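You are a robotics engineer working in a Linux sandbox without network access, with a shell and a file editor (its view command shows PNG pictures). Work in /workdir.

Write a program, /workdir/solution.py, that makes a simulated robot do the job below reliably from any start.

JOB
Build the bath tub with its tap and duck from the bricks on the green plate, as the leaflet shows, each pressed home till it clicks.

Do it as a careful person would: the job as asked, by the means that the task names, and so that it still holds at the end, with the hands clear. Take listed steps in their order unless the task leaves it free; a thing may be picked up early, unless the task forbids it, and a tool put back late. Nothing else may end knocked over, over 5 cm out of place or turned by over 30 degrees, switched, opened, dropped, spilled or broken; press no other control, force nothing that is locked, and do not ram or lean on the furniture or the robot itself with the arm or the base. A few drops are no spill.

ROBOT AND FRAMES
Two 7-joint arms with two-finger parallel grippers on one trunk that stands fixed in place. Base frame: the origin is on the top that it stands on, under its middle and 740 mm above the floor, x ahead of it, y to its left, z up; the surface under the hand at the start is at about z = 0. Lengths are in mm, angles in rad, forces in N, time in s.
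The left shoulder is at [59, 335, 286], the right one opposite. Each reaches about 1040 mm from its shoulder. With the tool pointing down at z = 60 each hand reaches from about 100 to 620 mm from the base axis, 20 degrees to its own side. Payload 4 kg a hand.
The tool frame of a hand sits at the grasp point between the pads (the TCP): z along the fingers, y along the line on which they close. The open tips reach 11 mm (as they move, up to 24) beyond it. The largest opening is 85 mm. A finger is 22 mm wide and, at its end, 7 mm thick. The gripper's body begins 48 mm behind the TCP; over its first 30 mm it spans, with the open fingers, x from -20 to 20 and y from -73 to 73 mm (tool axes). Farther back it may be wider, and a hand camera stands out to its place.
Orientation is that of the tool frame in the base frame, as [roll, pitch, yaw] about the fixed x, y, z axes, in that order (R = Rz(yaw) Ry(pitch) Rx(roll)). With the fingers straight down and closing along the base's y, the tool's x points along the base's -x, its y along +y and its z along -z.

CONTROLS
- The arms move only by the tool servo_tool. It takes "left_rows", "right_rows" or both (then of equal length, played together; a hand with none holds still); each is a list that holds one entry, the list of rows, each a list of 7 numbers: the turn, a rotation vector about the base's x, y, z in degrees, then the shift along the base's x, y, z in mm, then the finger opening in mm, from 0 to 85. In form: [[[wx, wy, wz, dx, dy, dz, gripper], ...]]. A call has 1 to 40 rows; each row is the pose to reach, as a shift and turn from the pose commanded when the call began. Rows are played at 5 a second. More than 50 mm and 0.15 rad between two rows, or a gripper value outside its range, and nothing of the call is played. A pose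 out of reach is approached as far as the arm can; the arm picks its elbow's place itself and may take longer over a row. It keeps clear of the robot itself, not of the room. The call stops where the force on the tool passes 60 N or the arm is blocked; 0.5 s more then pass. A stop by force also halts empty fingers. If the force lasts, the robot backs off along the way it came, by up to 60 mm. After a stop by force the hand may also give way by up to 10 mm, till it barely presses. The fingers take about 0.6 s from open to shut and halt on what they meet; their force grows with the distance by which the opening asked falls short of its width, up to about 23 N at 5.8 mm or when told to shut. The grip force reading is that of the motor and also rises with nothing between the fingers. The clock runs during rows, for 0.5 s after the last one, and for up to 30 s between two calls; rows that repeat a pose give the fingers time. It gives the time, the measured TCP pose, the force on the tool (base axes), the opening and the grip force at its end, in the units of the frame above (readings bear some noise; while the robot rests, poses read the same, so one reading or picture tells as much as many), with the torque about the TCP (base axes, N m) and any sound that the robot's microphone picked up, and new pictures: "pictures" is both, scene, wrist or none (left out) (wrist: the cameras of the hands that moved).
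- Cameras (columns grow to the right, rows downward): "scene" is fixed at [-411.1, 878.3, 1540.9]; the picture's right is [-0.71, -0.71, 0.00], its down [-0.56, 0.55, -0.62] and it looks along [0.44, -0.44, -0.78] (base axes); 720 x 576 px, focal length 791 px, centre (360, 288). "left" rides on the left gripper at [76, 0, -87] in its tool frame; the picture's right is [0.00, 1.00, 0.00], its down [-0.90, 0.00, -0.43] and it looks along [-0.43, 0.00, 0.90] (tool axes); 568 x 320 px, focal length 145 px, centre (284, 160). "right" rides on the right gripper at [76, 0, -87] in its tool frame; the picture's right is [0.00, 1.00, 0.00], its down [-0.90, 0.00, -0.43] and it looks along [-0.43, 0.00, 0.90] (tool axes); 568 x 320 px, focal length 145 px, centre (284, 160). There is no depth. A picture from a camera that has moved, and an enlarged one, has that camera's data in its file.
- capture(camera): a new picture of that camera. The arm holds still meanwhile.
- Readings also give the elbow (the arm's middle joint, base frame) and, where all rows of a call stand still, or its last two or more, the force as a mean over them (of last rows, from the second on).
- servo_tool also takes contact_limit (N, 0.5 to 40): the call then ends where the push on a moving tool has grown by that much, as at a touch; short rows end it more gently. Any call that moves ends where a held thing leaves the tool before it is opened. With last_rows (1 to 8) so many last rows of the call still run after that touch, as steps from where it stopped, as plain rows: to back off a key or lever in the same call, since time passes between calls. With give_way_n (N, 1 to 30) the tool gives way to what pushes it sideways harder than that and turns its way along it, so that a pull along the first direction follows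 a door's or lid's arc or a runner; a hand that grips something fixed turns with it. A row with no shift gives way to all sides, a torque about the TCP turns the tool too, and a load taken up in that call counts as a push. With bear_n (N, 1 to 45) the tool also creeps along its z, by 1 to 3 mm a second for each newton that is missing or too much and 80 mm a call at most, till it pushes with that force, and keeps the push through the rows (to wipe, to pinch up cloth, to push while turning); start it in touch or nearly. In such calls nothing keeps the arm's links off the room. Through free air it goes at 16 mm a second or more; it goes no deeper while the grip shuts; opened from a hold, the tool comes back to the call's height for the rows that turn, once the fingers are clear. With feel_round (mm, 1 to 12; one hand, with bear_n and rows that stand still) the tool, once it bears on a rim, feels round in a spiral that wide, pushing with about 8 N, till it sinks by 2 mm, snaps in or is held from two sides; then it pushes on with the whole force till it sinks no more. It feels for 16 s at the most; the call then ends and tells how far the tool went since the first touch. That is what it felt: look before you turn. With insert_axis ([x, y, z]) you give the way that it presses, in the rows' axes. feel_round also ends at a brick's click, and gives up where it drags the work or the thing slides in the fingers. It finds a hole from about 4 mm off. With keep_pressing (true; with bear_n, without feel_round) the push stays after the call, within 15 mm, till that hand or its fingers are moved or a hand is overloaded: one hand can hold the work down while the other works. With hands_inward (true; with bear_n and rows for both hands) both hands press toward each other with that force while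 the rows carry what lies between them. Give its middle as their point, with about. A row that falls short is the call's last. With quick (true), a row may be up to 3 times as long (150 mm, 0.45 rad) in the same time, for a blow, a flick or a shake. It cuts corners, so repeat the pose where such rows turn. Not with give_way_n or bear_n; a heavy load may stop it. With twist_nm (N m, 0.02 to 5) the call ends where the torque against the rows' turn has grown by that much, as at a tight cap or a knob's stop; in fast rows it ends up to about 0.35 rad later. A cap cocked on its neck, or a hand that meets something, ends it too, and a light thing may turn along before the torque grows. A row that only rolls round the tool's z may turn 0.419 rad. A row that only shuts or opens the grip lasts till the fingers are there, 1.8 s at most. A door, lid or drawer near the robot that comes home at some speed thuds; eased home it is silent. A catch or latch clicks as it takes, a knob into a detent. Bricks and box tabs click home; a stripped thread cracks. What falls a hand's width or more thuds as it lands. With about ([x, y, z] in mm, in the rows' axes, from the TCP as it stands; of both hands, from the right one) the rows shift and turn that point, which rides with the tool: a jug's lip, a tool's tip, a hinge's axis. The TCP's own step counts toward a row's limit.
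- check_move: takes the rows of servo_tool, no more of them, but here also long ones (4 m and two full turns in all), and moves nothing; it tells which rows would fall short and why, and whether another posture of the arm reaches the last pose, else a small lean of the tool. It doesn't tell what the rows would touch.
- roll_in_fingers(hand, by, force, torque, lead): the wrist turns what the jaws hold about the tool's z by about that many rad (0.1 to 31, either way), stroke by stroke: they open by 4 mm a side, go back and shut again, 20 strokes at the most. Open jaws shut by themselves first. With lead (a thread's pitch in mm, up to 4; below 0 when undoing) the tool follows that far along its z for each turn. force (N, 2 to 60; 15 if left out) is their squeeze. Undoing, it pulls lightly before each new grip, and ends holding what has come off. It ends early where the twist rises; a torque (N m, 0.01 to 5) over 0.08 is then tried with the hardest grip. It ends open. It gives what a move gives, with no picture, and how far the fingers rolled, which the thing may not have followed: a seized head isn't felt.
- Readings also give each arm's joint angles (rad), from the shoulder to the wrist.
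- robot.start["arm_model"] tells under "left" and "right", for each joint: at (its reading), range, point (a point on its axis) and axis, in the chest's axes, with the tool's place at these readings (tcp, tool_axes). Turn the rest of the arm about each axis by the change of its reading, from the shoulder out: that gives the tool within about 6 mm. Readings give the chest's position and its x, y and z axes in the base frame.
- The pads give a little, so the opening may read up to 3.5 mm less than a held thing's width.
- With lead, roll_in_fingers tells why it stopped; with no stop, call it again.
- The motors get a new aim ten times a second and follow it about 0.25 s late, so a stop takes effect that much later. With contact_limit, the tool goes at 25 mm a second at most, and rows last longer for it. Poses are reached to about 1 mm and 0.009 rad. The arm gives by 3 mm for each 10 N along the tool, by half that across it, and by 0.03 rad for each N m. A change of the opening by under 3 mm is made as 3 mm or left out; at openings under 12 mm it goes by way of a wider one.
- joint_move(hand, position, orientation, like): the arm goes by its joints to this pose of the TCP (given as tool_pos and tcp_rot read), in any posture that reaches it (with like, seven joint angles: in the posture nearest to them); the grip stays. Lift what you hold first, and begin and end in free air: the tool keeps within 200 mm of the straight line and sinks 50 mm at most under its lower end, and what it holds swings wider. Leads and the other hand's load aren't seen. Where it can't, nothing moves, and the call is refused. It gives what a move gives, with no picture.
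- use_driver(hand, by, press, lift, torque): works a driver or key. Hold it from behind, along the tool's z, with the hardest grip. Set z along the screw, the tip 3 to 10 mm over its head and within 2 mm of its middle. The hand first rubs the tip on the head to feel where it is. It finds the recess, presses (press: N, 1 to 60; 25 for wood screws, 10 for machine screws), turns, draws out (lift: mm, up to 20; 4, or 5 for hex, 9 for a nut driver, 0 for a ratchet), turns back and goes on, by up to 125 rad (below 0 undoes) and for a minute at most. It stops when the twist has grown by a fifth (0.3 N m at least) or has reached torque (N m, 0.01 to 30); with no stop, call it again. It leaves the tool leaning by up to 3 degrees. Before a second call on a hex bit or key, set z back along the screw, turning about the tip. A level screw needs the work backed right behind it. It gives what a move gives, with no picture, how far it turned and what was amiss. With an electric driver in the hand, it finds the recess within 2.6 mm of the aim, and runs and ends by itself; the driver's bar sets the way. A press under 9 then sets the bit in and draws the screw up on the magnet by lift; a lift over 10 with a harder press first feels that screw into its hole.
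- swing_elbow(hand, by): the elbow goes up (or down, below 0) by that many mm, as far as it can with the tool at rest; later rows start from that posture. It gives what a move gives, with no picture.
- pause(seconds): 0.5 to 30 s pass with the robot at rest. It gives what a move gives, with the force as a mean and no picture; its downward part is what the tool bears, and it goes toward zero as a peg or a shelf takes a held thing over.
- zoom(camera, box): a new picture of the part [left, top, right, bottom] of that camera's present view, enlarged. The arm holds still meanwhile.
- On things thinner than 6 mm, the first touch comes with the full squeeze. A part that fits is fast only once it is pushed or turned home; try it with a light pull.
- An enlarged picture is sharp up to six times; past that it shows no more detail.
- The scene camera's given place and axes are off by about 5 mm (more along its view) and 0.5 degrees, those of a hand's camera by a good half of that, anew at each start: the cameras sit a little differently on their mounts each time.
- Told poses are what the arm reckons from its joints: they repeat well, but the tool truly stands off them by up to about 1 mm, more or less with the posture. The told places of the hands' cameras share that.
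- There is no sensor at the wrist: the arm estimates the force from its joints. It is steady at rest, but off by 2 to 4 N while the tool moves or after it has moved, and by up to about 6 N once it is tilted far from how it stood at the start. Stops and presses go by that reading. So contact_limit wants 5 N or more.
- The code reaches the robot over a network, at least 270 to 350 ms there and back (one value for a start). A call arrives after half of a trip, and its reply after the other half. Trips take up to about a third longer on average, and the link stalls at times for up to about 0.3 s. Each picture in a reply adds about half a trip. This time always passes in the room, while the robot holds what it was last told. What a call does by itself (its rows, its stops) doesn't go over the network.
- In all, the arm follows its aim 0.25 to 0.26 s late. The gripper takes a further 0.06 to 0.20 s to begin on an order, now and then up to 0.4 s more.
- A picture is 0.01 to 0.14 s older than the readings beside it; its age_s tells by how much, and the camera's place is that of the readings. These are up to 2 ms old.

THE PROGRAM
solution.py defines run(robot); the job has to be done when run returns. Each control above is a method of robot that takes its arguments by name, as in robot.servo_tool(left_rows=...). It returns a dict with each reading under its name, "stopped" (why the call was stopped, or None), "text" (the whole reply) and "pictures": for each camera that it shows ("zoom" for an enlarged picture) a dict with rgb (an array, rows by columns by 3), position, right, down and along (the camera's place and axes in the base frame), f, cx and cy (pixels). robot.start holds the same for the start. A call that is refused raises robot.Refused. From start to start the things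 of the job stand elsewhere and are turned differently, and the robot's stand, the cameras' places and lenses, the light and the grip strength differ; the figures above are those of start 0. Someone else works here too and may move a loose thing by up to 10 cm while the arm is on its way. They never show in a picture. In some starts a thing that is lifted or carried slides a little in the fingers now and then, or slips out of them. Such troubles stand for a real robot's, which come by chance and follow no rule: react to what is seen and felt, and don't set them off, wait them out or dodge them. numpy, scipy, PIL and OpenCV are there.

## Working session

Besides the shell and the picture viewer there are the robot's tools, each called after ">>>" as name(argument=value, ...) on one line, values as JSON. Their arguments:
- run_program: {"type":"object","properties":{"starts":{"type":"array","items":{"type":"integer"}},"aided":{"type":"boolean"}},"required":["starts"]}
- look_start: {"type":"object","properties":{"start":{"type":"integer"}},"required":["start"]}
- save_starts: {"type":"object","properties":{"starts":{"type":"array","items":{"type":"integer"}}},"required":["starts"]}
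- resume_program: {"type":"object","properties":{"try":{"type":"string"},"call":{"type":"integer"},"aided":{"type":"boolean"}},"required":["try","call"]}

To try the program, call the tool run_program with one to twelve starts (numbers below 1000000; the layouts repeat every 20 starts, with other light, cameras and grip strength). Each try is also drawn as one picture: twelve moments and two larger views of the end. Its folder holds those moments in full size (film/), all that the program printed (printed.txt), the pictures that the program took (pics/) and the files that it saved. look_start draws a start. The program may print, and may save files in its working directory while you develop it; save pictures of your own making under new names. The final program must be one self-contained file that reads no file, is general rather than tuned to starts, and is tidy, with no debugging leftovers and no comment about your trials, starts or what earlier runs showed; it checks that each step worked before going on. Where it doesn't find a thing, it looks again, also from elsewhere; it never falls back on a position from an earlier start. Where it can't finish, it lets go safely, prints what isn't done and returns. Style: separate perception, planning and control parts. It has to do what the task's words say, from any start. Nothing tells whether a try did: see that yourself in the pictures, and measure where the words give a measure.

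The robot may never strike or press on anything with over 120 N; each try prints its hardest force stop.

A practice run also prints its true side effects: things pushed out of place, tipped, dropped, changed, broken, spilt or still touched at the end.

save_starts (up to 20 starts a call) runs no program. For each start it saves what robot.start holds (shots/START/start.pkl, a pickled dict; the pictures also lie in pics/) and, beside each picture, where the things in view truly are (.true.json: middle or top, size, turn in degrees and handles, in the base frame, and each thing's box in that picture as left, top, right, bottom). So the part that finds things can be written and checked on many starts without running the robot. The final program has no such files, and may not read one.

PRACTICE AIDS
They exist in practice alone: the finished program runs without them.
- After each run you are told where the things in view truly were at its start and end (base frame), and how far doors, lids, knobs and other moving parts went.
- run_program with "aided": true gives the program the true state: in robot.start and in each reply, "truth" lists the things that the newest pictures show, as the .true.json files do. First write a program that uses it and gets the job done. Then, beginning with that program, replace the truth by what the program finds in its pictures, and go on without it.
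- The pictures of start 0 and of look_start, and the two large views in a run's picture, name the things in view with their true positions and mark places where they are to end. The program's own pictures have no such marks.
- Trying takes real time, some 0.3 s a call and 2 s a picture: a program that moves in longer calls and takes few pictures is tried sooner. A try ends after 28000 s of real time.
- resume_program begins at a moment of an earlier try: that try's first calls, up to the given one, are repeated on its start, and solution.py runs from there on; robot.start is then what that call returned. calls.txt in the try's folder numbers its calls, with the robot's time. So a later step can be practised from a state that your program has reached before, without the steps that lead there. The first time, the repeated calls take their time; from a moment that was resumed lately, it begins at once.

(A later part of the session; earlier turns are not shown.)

View /workdir/runs/020_start113/film.png

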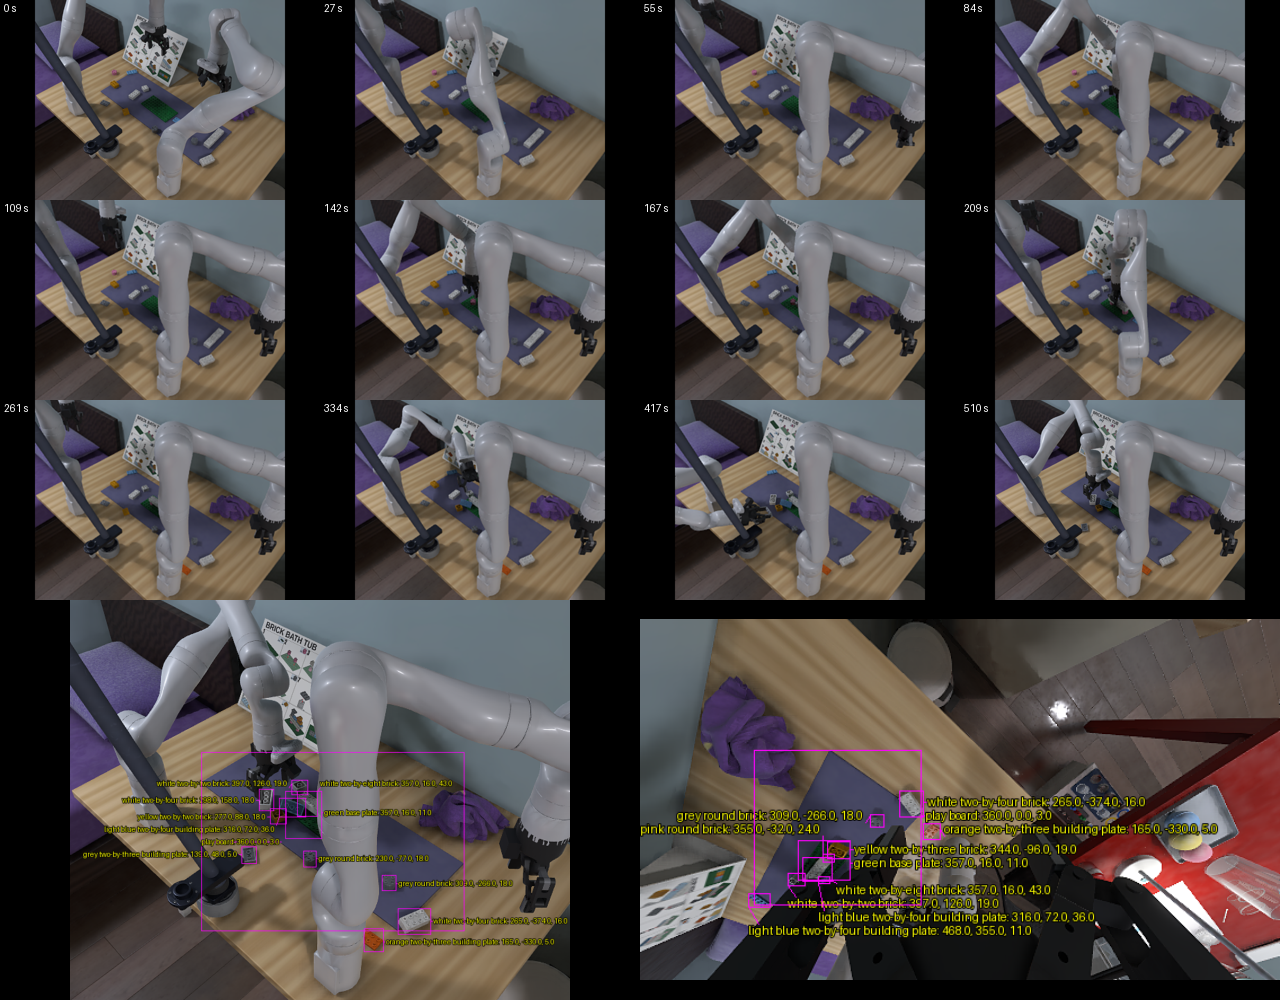

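```bash
cd /workdir; ls; wc -l dev/src/*.py dev/src_v3/*.py; cat dev/make.sh; cat dev/src/a_model.py
```

```text
dev
pics
runs
shots
solution.py
start0
   178 dev/src/a_model.py
   564 dev/src/b_vision.py
   502 dev/src/c_plan.py
   136 dev/src/d_control.py
   449 dev/src/e_job.py
   170 dev/src_v3/a_model.py
   564 dev/src_v3/b_vision.py
   423 dev/src_v3/c_plan.py
   135 dev/src_v3/d_control.py
   449 dev/src_v3/e_job.py
  3570 total
#!/bin/bash
# make.sh [final] : joins the sources into solution.py (with dev logging unless "final")
cd /workdir
cat dev/src/*.py > /tmp/sol.py
if [ "$1" != final ]; then cat dev/debug.py >> /tmp/sol.py; [ -n "$1" ] && cat "$1" >> /tmp/sol.py; fi
python -m py_compile /tmp/sol.py && cp /tmp/sol.py solution.py && wc -l solution.py
"""Builds the brick bath tub of the leaflet on the green base plate.

Parts of this file: the model, perception, planning, control, and the job itself.
Lengths are in mm, angles in rad. A pose is a 4 x 4 matrix. A piece's own frame lies in
the middle of its underside, with x along its length and z up through its studs.
"""
import contextlib
import copy
import itertools
import math
from collections import Counter
from dataclasses import dataclass
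from functools import lru_cache

import cv2
import numpy as np
from scipy.optimize import least_squares
from scipy.spatial import KDTree
from scipy.spatial.transform import Rotation

# ======================================================================================
# The model
# ======================================================================================

PITCH = 16.0
BRICK_H, PLATE_H, STUD_H = 19.2, 6.4, 4.35
STUD_R, HOLE_R = 4.67, 2.92
PLAY = 0.2                    # a piece is this much smaller than its share of the stud grid


@dataclass(frozen=True)
class Kind:
    """A sort of piece."""
    name: str
    colour: str
    cols: int
    height: float
    rows: int = 2
    round: bool = False

    @property
    def half(self):
        return np.array([self.cols * PITCH - PLAY, self.rows * PITCH - PLAY]) / 2

    @property
    def studs(self):
        """Middles of the studs' tops."""
        return np.array([[(i - (self.cols - 1) / 2) * PITCH, (j - (self.rows - 1) / 2) * PITCH,
                          self.height + STUD_H] for i in range(self.cols) for j in range(self.rows)])

    @property
    def turns(self):
        """Turns about z that leave the piece looking the same."""
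        count = 4 if self.cols == self.rows else 2
        return [2 * math.pi * k / count for k in range(count)]


BASE = Kind("green base plate", "green", 12, PLATE_H, rows=6)
FOOT = Kind("pink round brick", "pink", 2, BRICK_H, round=True)
WHITE_8 = Kind("white 2x8 brick", "white", 8, BRICK_H)
WHITE_4 = Kind("white 2x4 brick", "white", 4, BRICK_H)
WHITE_2 = Kind("white 2x2 brick", "white", 2, BRICK_H)
WATER = Kind("light blue 2x4 plate", "blue", 4, PLATE_H)
PIPE = Kind("grey round brick", "grey", 2, BRICK_H, round=True)
SPOUT = Kind("grey 2x3 plate", "grey", 3, PLATE_H)
BODY = Kind("yellow 2x3 brick", "yellow", 3, BRICK_H)
BEAK = Kind("orange 2x3 plate", "orange", 3, PLATE_H)
HEAD = Kind("yellow 2x2 brick", "yellow", 2, BRICK_H)

# The leaflet in its order: each piece with the first of the base plate's twelve stud
# columns that it covers. All pieces lie along the plate's two middle rows.
LEAFLET = [(FOOT, 2), (FOOT, 8), (WHITE_8, 2), (WHITE_4, 1), (WHITE_2, 5), (WHITE_4, 7),
           (WATER, 3), (WATER, 7), (PIPE, 1), (PIPE, 1), (SPOUT, 1), (BODY, 7), (BEAK, 6), (HEAD, 7)]
KINDS = list(dict.fromkeys(kind for kind, _ in LEAFLET))


def pose_of(position=(0, 0, 0), rotvec=(0, 0, 0)):
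    pose = np.eye(4)
    pose[:3, :3] = Rotation.from_rotvec(np.array(rotvec, float)).as_matrix()
    pose[:3, 3] = position
    return pose


def turn_z(angle):
    return pose_of(rotvec=(0, 0, angle))


def inverse(pose):
    result = np.eye(4)
    result[:3, :3] = pose[:3, :3].T
    result[:3, 3] = -pose[:3, :3].T @ pose[:3, 3]
    return result


def apply(pose, points):
    return np.asarray(points, float) @ pose[:3, :3].T + pose[:3, 3]


def rotvec_of(pose):
    return Rotation.from_matrix(pose[:3, :3]).as_rotvec()


def yaw_of(pose):
    return math.atan2(pose[1, 0], pose[0, 0])


def tilt_of(pose):
    return math.acos(min(1.0, abs(pose[2, 2])))


def wrap(angle):
    return (angle + math.pi) % (2 * math.pi) - math.pi


def raised(pose, height):
    return pose_of((0, 0, height)) @ pose


def upright(pose):
    return pose_of(pose[:3, 3], (0, 0, yaw_of(pose)))


def gap_between(a, b):
    """The distance and the angle between two poses."""
    return np.linalg.norm(a[:3, 3] - b[:3, 3]), np.linalg.norm(rotvec_of(inverse(a) @ b))


def within(a, b, distance, angle):
    return all(np.less(gap_between(a, b), (distance, angle)))


def nearest_turn(kind, pose, like):
    return min((pose @ turn_z(turn) for turn in kind.turns), key=lambda other: gap_between(other, like)[1])


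def stack_leaflet():
    """Each piece of the leaflet with its pose on the base plate."""
    level = np.full(BASE.cols, BASE.height)
    parts = []
    for kind, first in LEAFLET:
        foot = level[first:first + kind.cols].max()
        level[first:first + kind.cols] = foot + kind.height
        parts.append((kind, pose_of(((first + (kind.cols - BASE.cols) / 2) * PITCH, 0, foot))))
    return parts


MODEL = stack_leaflet()


def work_parts(built):
    """The base plate with the first `built` pieces on it."""
    return [(BASE, np.eye(4)), *MODEL[:built]]


def corners_of(kind, pose):
    """The corners of the room that a piece takes, with its studs."""
    ring = itertools.product((1, -1), repeat=2)
    if kind.round:
        ring = [(math.cos(angle), math.sin(angle)) for angle in np.arange(16) * math.pi / 8]
    return apply(pose, [[*(kind.half * corner), z] for corner in ring for z in (0, kind.height + STUD_H)])


@dataclass(eq=False)
class Piece:
    """A piece as it was seen."""
    kind: Kind
    pose: np.ndarray
    score: float = 1.0

    @property
    def middle(self):
        return apply(self.pose, [0, 0, self.kind.height / 2])

    @property
    def fallen(self):
        return self.pose[2, 2] < 0.9
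```

```bash
cd /workdir; cat dev/src/b_vision.py
```

```text
# ======================================================================================
# Perception
# ======================================================================================

class View:
    """A picture with its camera.

    `mount` corrects the told camera pose, in the camera's own frame. `screens` are boxes
    known to stand in the way, such as the fingers.
    """

    def __init__(self, picture, mount=None, screens=()):
        self.rgb = np.asarray(picture["rgb"])[:, :, :3].astype(np.float32)
        self.f, self.centre = float(picture["f"]), np.array([picture["cx"], picture["cy"]], float) - 0.5
        axes = np.column_stack([picture["right"], picture["down"], picture["along"]])
        self.told = pose_of(picture["position"], Rotation.from_matrix(axes).as_rotvec())
        self.pose = self.told if mount is None else self.told @ mount
        self.screens = list(screens)
        self._edges = None

    def project(self, points):
        local = apply(inverse(self.pose), points)
        return self.f * local[..., :2] / np.maximum(local[..., 2:], 1.0) + self.centre

    def inside(self, pixels, margin=0):
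        height, width = self.rgb.shape[:2]
        return ((pixels[..., 0] >= margin) & (pixels[..., 0] <= width - 1 - margin)
                & (pixels[..., 1] >= margin) & (pixels[..., 1] <= height - 1 - margin))

    def shows(self, points, margin=4):
        return self.inside(self.project(points), margin) & ~hidden(self.pose[:3, 3], points, self.screens)

    def pixel_size(self, point):
        """Millimetres that one pixel spans at a point."""
        return max(1.0, apply(inverse(self.pose), point)[2]) / self.f

    def rectify(self, image, plane, low, high, cell):
        """The image as it lies on the x-y plane of a pose, from corner `low` to `high`."""
        size = np.ceil((np.asarray(high) - low) / cell).astype(int) + 1
        to_camera = (inverse(self.pose) @ plane)[:3, [0, 1, 3]]
        lens = np.array([[self.f, 0, self.centre[0]], [0, self.f, self.centre[1]], [0, 0, 1]])
        grid = np.array([[cell, 0, low[0]], [0, cell, low[1]], [0, 0, 1]])
        return cv2.warpPerspective(image, lens @ to_camera @ grid, tuple(size),
                                   flags=cv2.INTER_LINEAR | cv2.WARP_INVERSE_MAP, borderMode=cv2.BORDER_REPLICATE)

    @property
    def edges(self):
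        """Gradients (x, y) of the brightness and of each colour, relative to the local level, and their noise."""
        if self._edges is None:
            layers = np.dstack([self.rgb.mean(axis=2), self.rgb]) + np.float32([10, 20, 20, 20])
            smooth, level = cv2.GaussianBlur(layers, (0, 0), 0.9), cv2.GaussianBlur(layers, (0, 0), 9)
            across = cv2.Sobel(smooth, cv2.CV_32F, 1, 0, ksize=3, scale=0.125) / level
            down = cv2.Sobel(smooth, cv2.CV_32F, 0, 1, ksize=3, scale=0.125) / level
            noise = np.percentile(np.hypot(across[::3, ::3, 0], down[::3, ::3, 0]), 35)
            self._edges = across, down, max(float(noise), 0.002)
        return self._edges


def sample(image, pixels):
    pixels = pixels.astype(np.float32)
    return cv2.remap(image, pixels[..., 0], pixels[..., 1], cv2.INTER_LINEAR, borderMode=cv2.BORDER_REPLICATE)


def stud_map(view, plane, low, high, cell=0.5):
    """How much each spot of a plane looks like a stud's top: a bright ring round a dark hole."""
    bright = np.log(view.rgb.mean(axis=2) + 10)
    middle = apply(plane, [*((np.asarray(low) + high) / 2), 0])
    bright = cv2.GaussianBlur(bright, (0, 0), max(0.5, 0.3 / view.pixel_size(middle)))
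    flat = view.rectify(bright, plane, low, high, cell)
    slope = [cv2.Sobel(flat, cv2.CV_32F, *order, ksize=3, scale=0.125 / cell) for order in ((1, 0), (0, 1))]
    strength = slope[0] ** 2 + slope[1] ** 2
    scale = np.sqrt(strength + 0.3 * cv2.GaussianBlur(strength, (0, 0), 3 / cell) + 0.012 ** 2)
    reach = int(6.5 / cell)
    y, x = np.mgrid[-reach:reach + 1, -reach:reach + 1] * cell
    radius = np.maximum(np.hypot(x, y), 1e-6)
    hole, rim = (np.exp(-0.5 * ((radius - r) / 0.35) ** 2) for r in (HOLE_R, STUD_R + 0.1))
    ring = 0.65 * hole / hole.sum() - 0.35 * rim / rim.sum()
    return sum(cv2.filter2D(part / scale, -1, (ring * axis / radius).astype(np.float32))
               for part, axis in zip(slope, (x, y)))


HOLE, RIM, OUTLINE = range(3)


@lru_cache(maxsize=None)
def edge_samples(kind):
    """Points on a piece's edges, as rows of: point, tangent, outward, facing, sort of edge."""
    rows = []
    up = (0, 0, 1)
    count = 8 if kind is BASE else 16
    for stud, angle in itertools.product(kind.studs, np.arange(count) * 2 * math.pi / count):
        out, along = np.array([math.cos(angle), math.sin(angle), 0]), (-math.sin(angle), math.cos(angle), 0)
        rows += [[*(stud + radius * out), *along, *out, *up, sort] for radius, sort in ((HOLE_R, HOLE), (STUD_R, RIM))]
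    border = []
    if kind.round:
        for angle in np.arange(40) * math.pi / 20:
            out = np.array([math.cos(angle), math.sin(angle), 0])
            border.append((kind.half[0] * out, out))
    else:
        for axis, sign in itertools.product((0, 1), (1, -1)):
            out, along = sign * np.eye(3)[axis], np.eye(3)[1 - axis]
            reach = kind.half[1 - axis] - 2
            border += [(kind.half[axis] * out + s * along, out) for s in np.linspace(-reach, reach, int(reach / 1.6))]
    for point, out in border:
        along = np.cross(up, out)
        rows.append([*point[:2], kind.height, *along, *out, *up, OUTLINE])
        rows.append([*point, *along, *out, *out, OUTLINE])
    return np.array(rows)


def crosses(start, ends, low, high):
    """Which of the sight lines from `start` to `ends` pass through a box."""
    way = ends - start
    way = np.where(np.abs(way) < 1e-9, 1e-9, way)
    near, far = (np.asarray(low) - start) / way, (np.asarray(high) - start) / way
    enter, leave = np.minimum(near, far).max(axis=1), np.maximum(near, far).min(axis=1)
    return (enter < leave) & (enter < 1) & (leave > 0)


def box_of(kind, pose, margin=0.0):
    """A piece with its studs as (pose, low corner, high corner)."""
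    half = kind.half + margin
    return pose, np.array([*-half, -margin]), np.array([*half, kind.height + STUD_H + margin])


def hidden(eye, points, boxes):
    result = np.zeros(len(points), bool)
    for pose, low, high in boxes:
        back = inverse(pose)
        result |= crosses(apply(back, eye), apply(back, points), low, high)
    return result


def visible_edges(view, parts, pose):
    """The edge samples of joined parts [(kind, pose in the whole)] that a view shows, in the whole's frame."""
    eye = apply(inverse(pose), view.pose[:3, 3])
    found = []
    for index, (kind, place) in enumerate(parts):
        rows = edge_samples(kind).copy()
        sight = apply(inverse(place), eye) - rows[:, :3]
        keep = np.einsum("ij,ij->i", rows[:, 9:12], sight) > 0.25 * np.linalg.norm(sight, axis=1)
        upper = (rows[:, 12] == OUTLINE) & (rows[:, 2] > 0)
        for height in (0, STUD_H):
            spot = rows[upper, :2] + sight[upper, :2] * height / np.maximum(sight[upper, 2:], 1.0)
            keep[upper] &= np.linalg.norm(spot[:, None] - kind.studs[:, :2], axis=2).min(axis=1) > STUD_R + 1.0
        rows = rows[keep]
        rows[:, :3] = apply(place, rows[:, :3])
        for first in (3, 6):
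            rows[:, first:first + 3] = rows[:, first:first + 3] @ place[:3, :3].T
        others = [(at, np.array([*-other.half - 0.5, 0.3]), np.array([*other.half + 0.5, other.height + 0.3]))
                  for k, (other, at) in enumerate(parts) if k != index]
        found.append(rows[~hidden(eye, rows[:, :3], others)])
    rows = np.vstack(found)
    return rows[view.shows(apply(pose, rows[:, :3]))]


def match_edges(view, rows, pose, reach):
    """Seeks each sample's edge across it. Gives its distance (mm), strength, and its change with the pose."""
    points = apply(pose, rows[:, :3])
    pixels = view.project(points)
    tangent = view.project(points + 0.1 * rows[:, 3:6] @ pose[:3, :3].T) - pixels
    outward = (view.project(points + 0.1 * rows[:, 6:9] @ pose[:3, :3].T) - pixels) / 0.1
    normal = tangent[:, ::-1] * [1, -1] / np.maximum(np.linalg.norm(tangent, axis=1, keepdims=True), 1e-9)
    normal *= np.sign(np.einsum("ij,ij->i", normal, outward))[:, None]
    local = apply(inverse(view.pose), points)
    size = np.maximum(local[:, 2], 1.0) / view.f
    steps = np.linspace(-reach, reach, 17)
    line = pixels[:, None] + normal[:, None] * (steps[None, :, None] / size[:, None, None])
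    across, down, noise = view.edges
    across, down = sample(across, line), sample(down, line)
    slope = across * normal[:, None, :1] + down * normal[:, None, 1:]
    askew = np.abs(across * normal[:, None, 1:] - down * normal[:, None, :1])
    sort = rows[:, 12:13]
    strength = np.where(sort == HOLE, slope[..., 0] - 0.5 * askew[..., 0],
                        np.where(sort == RIM, -slope[..., 0] - 0.5 * askew[..., 0],
                                 (np.abs(slope) - 0.5 * askew)[..., 1:].max(axis=2)))
    left, middle, right = strength[:, :-2], strength[:, 1:-1], strength[:, 2:]
    peaks = np.where((middle > left) & (middle >= right), middle, 0) * np.exp(-(steps[1:-1] / reach) ** 2)
    at = np.arange(len(rows)), peaks.argmax(axis=1)
    bend = np.minimum(left[at] - 2 * middle[at] + right[at], -1e-9)
    distance = steps[1:-1][at[1]] + np.clip(0.5 * (left[at] - right[at]) / bend, -0.5, 0.5) * (steps[1] - steps[0])
    found = np.where(peaks[at] > 0, middle[at], 0)
    across_ray = np.column_stack([normal, -np.einsum("ij,ij->i", normal, local[:, :2]) * size ** -1 / view.f])
    push = across_ray @ (inverse(view.pose) @ pose)[:3, :3]
    widen = np.eye(3)[rows[:, 12].astype(int)] * np.einsum("ij,ij->i", push, rows[:, 6:9])[:, None]
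    change = np.hstack([push, np.cross(rows[:, :3], push), widen])
    return distance, found ** 2 / (found ** 2 + (4 * noise) ** 2), change


@dataclass
class Fit:
    pose: np.ndarray
    studs: float        # share of the visible stud edges that the picture bears out
    outline: float      # the same for the outlines
    samples: int

    @property
    def score(self):
        return (self.studs + self.outline) / 2

    @property
    def good(self):
        return self.studs > 0.38 and self.outline > 0.25


def fit_edges(views, parts, pose, prior=None, reaches=(1.5, 1.0, 0.8, 0.6, 0.6, 0.6)):
    """Moves joined parts until their edges lie on those of the views.

    `prior` is (pose, six sigmas): what is known of the shift and turn from that pose, in its axes.
    The three sorts of edge may each lie a little wide or narrow, as light and blur have it.
    """
    reference, sigmas = prior or (pose, (20, 20, 20, 0.3, 0.3, 0.3))
    coarseness = max(1.0, views[0].pixel_size(pose[:3, 3]) / 0.5)
    stiffness = np.diag(1 / np.array([*sigmas, *[0.05 * coarseness ** 3] * 3]) ** 2)
    widen = np.zeros(3)
    for round_, reach in enumerate(np.maximum(reaches, 0.6 * coarseness)):
        if round_ % 3 == 0:
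            samples = [visible_edges(view, parts, pose) for view in views]
            if sum(map(len, samples)) < 30:
                return Fit(pose, 0.0, 0.0, 0)
        matches = [match_edges(view, rows, pose, reach) for view, rows in zip(views, samples) if len(rows)]
        distance, clear, change = (np.concatenate(part) for part in zip(*matches))
        off = inverse(reference) @ pose
        drift = np.array([*off[:3, 3], *rotvec_of(off), 0, 0, 0])
        step = np.array([0, 0, 0, 0, 0, 0, *widen])
        for _ in range(4):
            weight = clear / (1 + ((distance - change @ step) / (0.3 * reach)) ** 2) ** 2 / 0.2 ** 2
            step = np.linalg.solve((change.T * weight) @ change + stiffness,
                                   (change.T * weight) @ distance - stiffness @ drift)
        pose, widen = pose @ pose_of(step[:3], step[3:6]), step[6:]
    borne = clear * np.exp(-0.5 * ((distance - change @ step) / (0.25 * coarseness)) ** 2)
    on_outline = np.vstack(samples)[:, 12] == OUTLINE
    return Fit(pose, float(borne[~on_outline].sum() / max(1, (~on_outline).sum())),
               float(borne[on_outline].sum() / max(1, on_outline.sum())), len(borne))


def find_studs(views, plane, low, high, cell=0.5):
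    """Likely stud tops on a plane, in views from one place: their x and y on it, and how clear they are."""
    found = []
    for view in views:
        grid = np.array([[x, y, 0] for x in np.linspace(low[0], high[0], 41) for y in np.linspace(low[1], high[1], 41)])
        covered = grid[view.inside(view.project(apply(plane, grid))), :2]
        if not len(covered):
            continue
        slack = (np.asarray(high) - low) / 40
        first, last = np.maximum(covered.min(axis=0) - slack, low), np.minimum(covered.max(axis=0) + slack, high)
        response = stud_map(view, plane, first, last, cell)
        peaks = (response >= cv2.dilate(response, np.ones((int(9 / cell) | 1,) * 2))) & (response > 0.3)
        row, col = (index + 1 for index in np.nonzero(peaks[1:-1, 1:-1]))
        spots = np.column_stack([col, row]).astype(float)
        for axis, (down, across) in enumerate(((0, 1), (1, 0))):
            before, after = response[row - down, col - across], response[row + down, col + across]
            spots[:, axis] += 0.5 * (before - after) / np.minimum(before - 2 * response[row, col] + after, -1e-6)
        spots = spots * cell + first
        seen = view.shows(apply(plane, np.column_stack([spots, np.zeros(len(spots))])), margin=6)
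        found += list(np.column_stack([spots, response[row, col]])[seen])
    found = np.array(sorted(found, key=lambda stud: -stud[2])).reshape(-1, 3)
    twice = [second for _, second in KDTree(found[:, :2]).query_pairs(4.0)]
    found = np.delete(found, twice, axis=0)
    return found[:, :2], found[:, 2]


def stud_lattices(spots, clarity):
    """Groups studs into grids. Gives for each a map from (column, row) to the stud's index."""
    free = np.ones(len(spots), bool)
    groups = []
    for seed in np.argsort(-clarity):
        if not free[seed] or clarity[seed] < 0.45:
            continue
        offset = spots - spots[seed]
        length = np.linalg.norm(offset, axis=1)
        near = np.nonzero(free & (np.abs(length / PITCH - 1) < 0.3))[0]
        best, best_value = None, 1.7
        for a, b in itertools.permutations(near, 2):
            area = offset[a, 0] * offset[b, 1] - offset[a, 1] * offset[b, 0]
            if area < 0.93 * length[a] * length[b] or abs(length[a] / length[b] - 1) > 0.33:
                continue
            miss = np.linalg.norm(offset - offset[a] - offset[b], axis=1)
            c = miss.argmin()
            value = clarity[[seed, a, b, c]].sum() - 0.15 * miss[c]
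            if miss[c] < 1.5 and free[c] and value > best_value:
                best, best_value = {(0, 0): seed, (1, 0): a, (0, 1): b, (1, 1): c}, value
        if best:
            grow_lattice(best, spots, clarity, free)
            free[list(best.values())] = False
            groups.append(best)
    return groups


def grow_lattice(cells, spots, clarity, free):
    """Adds the studs that continue a grid, each foretold from the known studs nearest to it."""
    tried = set(cells)
    while True:
        border = {(i + di, j + dj) for i, j in cells for di, dj in ((1, 0), (-1, 0), (0, 1), (0, -1))} - tried
        if not border:
            return
        tried |= border
        known = np.array([[i, j, 1.0] for i, j in cells])
        places = spots[list(cells.values())]
        for cell in border:
            weight = 1 / (1 + np.linalg.norm(known[:, :2] - cell, axis=1, keepdims=True) ** 2)
            guess = np.array([*cell, 1]) @ np.linalg.lstsq(known * weight, places * weight, rcond=None)[0]
            miss = np.linalg.norm(spots - guess, axis=1)
            index = miss.argmin()
            if miss[index] < 1.4 and free[index] and clarity[index] > 0.4:
                cells[cell] = index


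def lattice_windows(cells, kind):
    """The ways in which a kind's studs can cover a grid, as (points on the piece, stud indices)."""
    grid, index = np.array(list(cells)), np.array(list(cells.values()))
    size = np.array([kind.cols, kind.rows])
    ways = []
    for turned in ([grid] if kind.cols == kind.rows else [grid, grid[:, ::-1] * [1, -1]]):
        for corner in itertools.product(*(range(low - n + 1, high + 1)
                                          for low, high, n in zip(turned.min(axis=0), turned.max(axis=0), size))):
            within = np.all((turned >= corner) & (turned < corner + size), axis=1)
            if within.sum() >= max(4, len(grid) - 1 - len(grid) // 12):
                flat = (turned[within] - corner - (size - 1) / 2) * PITCH
                ways.append((np.column_stack([flat, np.full(len(flat), kind.height + STUD_H)]), index[within]))
    return ways


def pose_from_studs(view, model, seen, ground, sigmas, tilt=(0, 0)):
    """The pose that puts model points on the sight lines to `seen`, about upright on the plane `ground`."""
    eye, local = apply(inverse(ground), view.pose[:3, 3]), apply(inverse(ground), seen)
    flat = eye + (local - eye) * ((model[0, 2] - eye[2]) / (local[:, 2:] - eye[2]))
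    a, b = (points[:, 0] + 1j * points[:, 1] for points in (model, flat))
    yaw = np.angle(np.vdot(a - a.mean(), b - b.mean()))
    middle = b.mean() - a.mean() * np.exp(1j * yaw)
    guess = ground @ pose_of((middle.real, middle.imag, 0), (0, 0, yaw)) @ pose_of(rotvec=(*tilt, 0))
    pixels, size = view.project(seen), view.pixel_size(guess[:3, 3])

    def misfit(step):
        moved = apply(guess @ pose_of(step[:3], step[3:]), model)
        return np.concatenate([(view.project(moved) - pixels).ravel() * size / 0.15, step / sigmas])

    step = least_squares(misfit, np.zeros(6), loss="soft_l1", max_nfev=20).x
    return guess @ pose_of(step[:3], step[3:])


HUES = {"orange": (0, 30), "yellow": (24, 60), "green": (100, 175), "blue": (185, 235), "pink": (305, 358)}


def colours_at(views, points):
    """The colour names that fit the surroundings of some points. Glare is left out where it can be."""
    round_about = np.array([[x, y, 0] for x in range(-5, 6, 2) for y in range(-5, 6, 2)])
    points = (points[:, None] + round_about).reshape(-1, 3)
    colours = np.vstack([sample(view.rgb, view.project(points)[:, None])[view.inside(view.project(points)), 0]
                         for view in views])
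    vivid = np.ptp(colours, axis=1) / (colours.max(axis=1) + 25)
    colour = colours[vivid >= np.percentile(vivid, 65)].mean(axis=0)
    hue, saturation, _ = cv2.cvtColor(colour[None, None].astype(np.float32) / 255, cv2.COLOR_RGB2HSV)[0, 0]
    warm = hue < 70
    names = {name for name, (low, high) in HUES.items() if low <= hue <= high and saturation > (0.45 if warm else 0.22)}
    if saturation < (0.42 if warm else 0.3):
        names |= {"white", "grey"}
    return names


def identify(views, ground, low, high, kinds=KINDS, rise=4.0):
    """The upright pieces that stand within about `rise` of the plane `ground`, between two corners on it."""
    plane = ground @ pose_of((0, 0, np.mean([kind.height for kind in kinds]) + STUD_H))
    spots, clarity = find_studs(views, plane, low, high)
    tops = apply(plane, np.column_stack([spots, np.zeros(len(spots))]))
    sigmas = np.array([20, 20, rise, 0.15, 0.15, 0.3])
    pieces = []
    for cells in stud_lattices(spots, clarity):
        names = colours_at(views, tops[list(cells.values())])
        middle = tops[list(cells.values())].mean(axis=0)
        near = [view for view in views if view.inside(view.project(middle), -70 / view.pixel_size(middle))]
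        trials = [(kind, model, tops[index]) for kind in kinds if kind.colour in names
                  and len(cells) > kind.cols for model, index in lattice_windows(cells, kind)]
        best = None
        for tilts in ([(0, 0)], [(0.25, 0), (-0.25, 0), (0, 0.25), (0, -0.25)]):
            for (kind, model, seen), tilt in itertools.product(trials, tilts):
                pose = pose_from_studs(near[0], model, seen, ground, sigmas, tilt)
                fit = fit_edges(near, [(kind, np.eye(4))], pose, (pose, sigmas))
                if fit.good and (best is None or fit.score > best.score):
                    best = Piece(kind, fit.pose, fit.score)
            if best and best.score > 0.62:
                break
        if best:
            pieces.append(best)
    return pieces


def fit_work(views, built, pose, reach=2.0):
    """The base plate with what is built on it, fitted from a pose that is nearly right."""
    prior = pose, (10, 10, 5, 0.05, 0.05, 0.1)
    return fit_edges(views, work_parts(built), pose, prior, (reach, (reach + 1) / 2, 1.0, 0.7, 0.6, 0.6))


def better_stud_offset(views, built, fit, margin):
    """A pose one stud away from a fit of the work that the views bear out better by `margin`, or None."""
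    def worth(pose):
        return fit_edges(views, work_parts(built), pose, (pose, (0.05,) * 3 + (0.001,) * 3), (0.6,)).score

    best = max((fit.pose @ pose_of((i * PITCH, j * PITCH, 0)) for i, j in ((1, 0), (-1, 0), (0, 1), (0, -1))), key=worth)
    return best if worth(best) > worth(fit.pose) + margin else None


def find_work(views, built, low, high):
    """Seeks the base plate, with what is built on it, anywhere between two corners on the table."""
    ground = pose_of((0, 0, 4))
    plane = ground @ pose_of((0, 0, BASE.height + STUD_H))
    spots, clarity = find_studs(views, plane, low, high)
    tops = apply(plane, np.column_stack([spots, np.zeros(len(spots))]))
    green = [cells for cells in stud_lattices(spots, clarity)
             if len(cells) >= 6 and "green" in colours_at(views, tops[list(cells.values())])]
    if not green:
        return None
    sigmas, nearest = np.array([20, 20, 4, 0.05, 0.05, 0.3]), KDTree(views[0].project(tops))
    guesses = [pose_from_studs(views[0], model, tops[index], ground, sigmas)
               for model, index in lattice_windows(max(green, key=len), BASE)]

    def studs_met(pose):
        miss = nearest.query(views[0].project(apply(pose, BASE.studs)))[0] * views[0].pixel_size(pose[:3, 3])
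        return np.sum(miss < 2.0)

    fits = [fit_work(views, built, pose @ turn_z(turn))
            for pose in sorted(guesses, key=studs_met)[-4:] for turn in BASE.turns[:2 if built else 1]]
    fit = max((fit for fit in fits if fit.good), key=lambda fit: fit.score, default=None)
    for _ in range(BASE.cols if fit else 0):
        if (pose := better_stud_offset(views, built, fit, 0.02)) is None:
            break
        fit = fit_work(views, built, pose, 1.0)
    return fit


def track_work(views, built, last):
    """The pose of the work if it lies within a few millimetres of where it was, else None.

    Near views show too little of it to find it anywhere else.
    """
    fits = []
    for x, y in itertools.product((0, 3.5, -3.5), repeat=2):
        fits.append(fit_work(views, built, last @ pose_of((x, y, 0)), 2.5))
        if fits[-1].studs > 0.6:
            break
    fit = fit_work(views, built, max(fits, key=lambda one: one.studs).pose, 1.0)
    return fit.pose if fit.studs > 0.5 and fit.outline > 0.35 and better_stud_offset(views, built, fit, 0.04) is None else None


def track_piece(views, kind, guess):
    """A piece that is expected near the pose `guess`, or None."""
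    parts, sigmas = [(kind, np.eye(4))], (5, 2, 5, 0.05, 0.15, 0.1)
    reaches = 2.5, 1.5, 1.0, 0.8, 0.6, 0.6
    fit = fit_edges(views, parts, guess, (guess, sigmas), reaches)
    if fit.studs < 0.55 or fit.outline < 0.3:
        found = identify(views, guess, -kind.half - 30, kind.half + 30, [kind], rise=8.0)
        poses = [pose for piece in found if within(pose := nearest_turn(kind, piece.pose, guess), guess, 30, 0.9)]
        poses += [guess @ pose_of((x, 0, z)) for x in (0, -4, 4) for z in (4, 8, -4, -8)]
        fit = max([fit, *(fit_edges(views, parts, pose, None, reaches) for pose in poses)], key=lambda one: one.studs + one.score)
    if fit.studs < 0.38 or fit.score < 0.36:
        return None
    if tilt_of(inverse(guess) @ fit.pose) < 0.02:
        sigmas = (5, 2, 5, 0.0015, 0.0015, 0.1)
    return Piece(kind, fit_edges(views, parts, fit.pose, (guess, sigmas), (0.6,) * 3).pose, fit.score)


def shown_whole(views, piece):
    """Whether the views show a piece's top with its surroundings, so that it can't be part of a longer one."""
    x, y = piece.kind.half + [8, -4]
    points = apply(piece.pose, [[i * x, j * y, piece.kind.height + STUD_H + 2] for i in (-1, 1) for j in (-1, 1)])
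    return np.any([view.shows(points, 2) for view in views], axis=0).all()


def solve_mount(sights, height):
    """A hand camera's true seat, from sights (told camera pose, base plate in the camera's frame).

    The plate lies level at a known height. Gives the seat, the plate's pose, and the largest misfit.
    """
    first = sights[0][0] @ sights[0][1]

    def poses(x):
        return pose_of(x[:3], x[3:6]), pose_of((x[6], x[7], height), (0, 0, x[8]))

    def misfit(x):
        mount, plate = poses(x)
        offs = [inverse(plate) @ told @ mount @ seen for told, seen in sights]
        return np.concatenate([*(off[:3, 3] for off in offs), *(130 * rotvec_of(off) for off in offs), x[:3] / 12, 40 * x[3:6]])

    result = least_squares(misfit, [0, 0, 0, 0, 0, 0, *first[:2, 3], yaw_of(first)], x_scale="jac")
    return *poses(result.x), np.abs(result.fun).max()


AREA_LOW, AREA_HIGH, CELL = np.array([-100.0, -800.0]), np.array([800.0, 800.0]), 2.0


def cells_of(points):
    return (np.asarray(points)[..., :2] - AREA_LOW) / CELL


def region(points, grow):
    """The rows and columns of the table's grid that lie within the hull of some points, grown by `grow`."""
    ring = grow * np.array([[math.cos(a), math.sin(a)] for a in np.arange(8) * math.pi / 4])
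    hull = cv2.convexHull(np.round(cells_of(np.asarray(points)[:, None, :2] + ring).reshape(-1, 2) * 8).astype(np.int32))
    return np.nonzero(cv2.fillConvexPoly(table_grid().astype(np.uint8), hull, 1, shift=3))


def fill(grid, points, value, grow=0.0):
    """Raises a region of the table's grid to `value`."""
    cells = region(points, grow)
    grid[cells] = np.maximum(grid[cells], value)


def table_grid():
    return np.zeros(tuple(np.ceil((AREA_HIGH - AREA_LOW) / CELL).astype(int)[::-1] + 1), np.float32)


def table_layers(views, height, covers):
    """Masks of the table, seen from above: where views show the board, bare wood, or anything at all."""
    rows, cols = np.indices(table_grid().shape)
    points = np.column_stack([cols.ravel() * CELL + AREA_LOW[0], rows.ravel() * CELL + AREA_LOW[1], np.full(cols.size, height)])
    board, wood, seen = table_grid(), table_grid(), table_grid()
    for view in views:
        flat = view.rectify(cv2.GaussianBlur(view.rgb, (0, 0), 0.6), pose_of((0, 0, height)), AREA_LOW, AREA_HIGH, CELL)
        red, green, blue = cv2.split(flat)
        covered = table_grid()
        eye = view.pose[:3, 3]
        for corners in covers:
            fill(covered, eye + (corners - eye) * ((height - eye[2]) / (corners[:, 2:] - eye[2])), 1, grow=5)
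        clear = view.shows(points, 1).reshape(rows.shape) & (covered == 0)
        weight = clear / (1 + (np.linalg.norm(points - eye, axis=1).reshape(rows.shape) / eye[2]) ** 6)
        board += weight * np.clip((blue - 0.5 * (red + green)) / (red + green + blue + 20) * 12 + 0.5, 0, 1)
        wood += weight * ((red > green) & (green > blue) & (blue < 0.8 * red) & (blue > 0.25 * red))
        seen += weight
    return board / np.maximum(seen, 1e-9), wood / np.maximum(seen, 1e-9), seen > 0


def find_board(board, seen, near):
    """The corners of the play board that lies round the point `near`, or None."""
    count, labels = cv2.connectedComponents(cv2.morphologyEx((board > 0.5).astype(np.uint8), cv2.MORPH_OPEN, np.ones((5, 5))))
    about = table_grid()
    fill(about, [near], 1, grow=220)
    shares = np.bincount(labels[about > 0], minlength=count)
    shares[0] = 0
    if shares.max() * CELL ** 2 < 10000:
        return None
    mask = (labels == shares.argmax()).astype(np.uint8)
    centre, size, angle = cv2.minAreaRect(cv2.findNonZero(mask))
    outside = cv2.dilate((seen & (mask == 0)).astype(np.uint8), np.ones((3, 3)))
    border = cv2.findNonZero(mask & outside)[:, 0] - np.array(centre)

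    def gaps(shape):
        local = apply(turn_z(-shape[0]), np.column_stack([border, np.zeros(len(border))]))[:, :2] - shape[1:3]
        return (np.abs(local) - shape[3:]).max(axis=1)

    shape = least_squares(gaps, [math.radians(angle), 0, 0, size[0] / 2, size[1] / 2], loss="cauchy", f_scale=0.7).x
    corners = [[*(shape[1:3] + (shape[3:] + 1.4) * sign), 0] for sign in ((1, 1), (1, -1), (-1, -1), (-1, 1))]
    return (apply(turn_z(shape[0]), corners)[:, :2] + centre) * CELL + AREA_LOW


def backdrop_heights(wood, seen, start):
    """A bound on the height of what stands on the table beyond x = `start`, such as the leaflet."""
    first = int(cells_of([start, 0])[0])
    strange = cv2.morphologyEx((seen & (wood < 0.4)).astype(np.uint8), cv2.MORPH_OPEN, np.ones((7, 7)))
    strange[:, :first] = 0
    strange = cv2.dilate(strange, np.ones((21, 3)))
    depth = np.cumsum(np.maximum.accumulate(strange, axis=1), axis=1) * CELL
    return np.minimum(np.where(depth > 0, 10 + 2 * depth, 0), 275).astype(np.float32)
```

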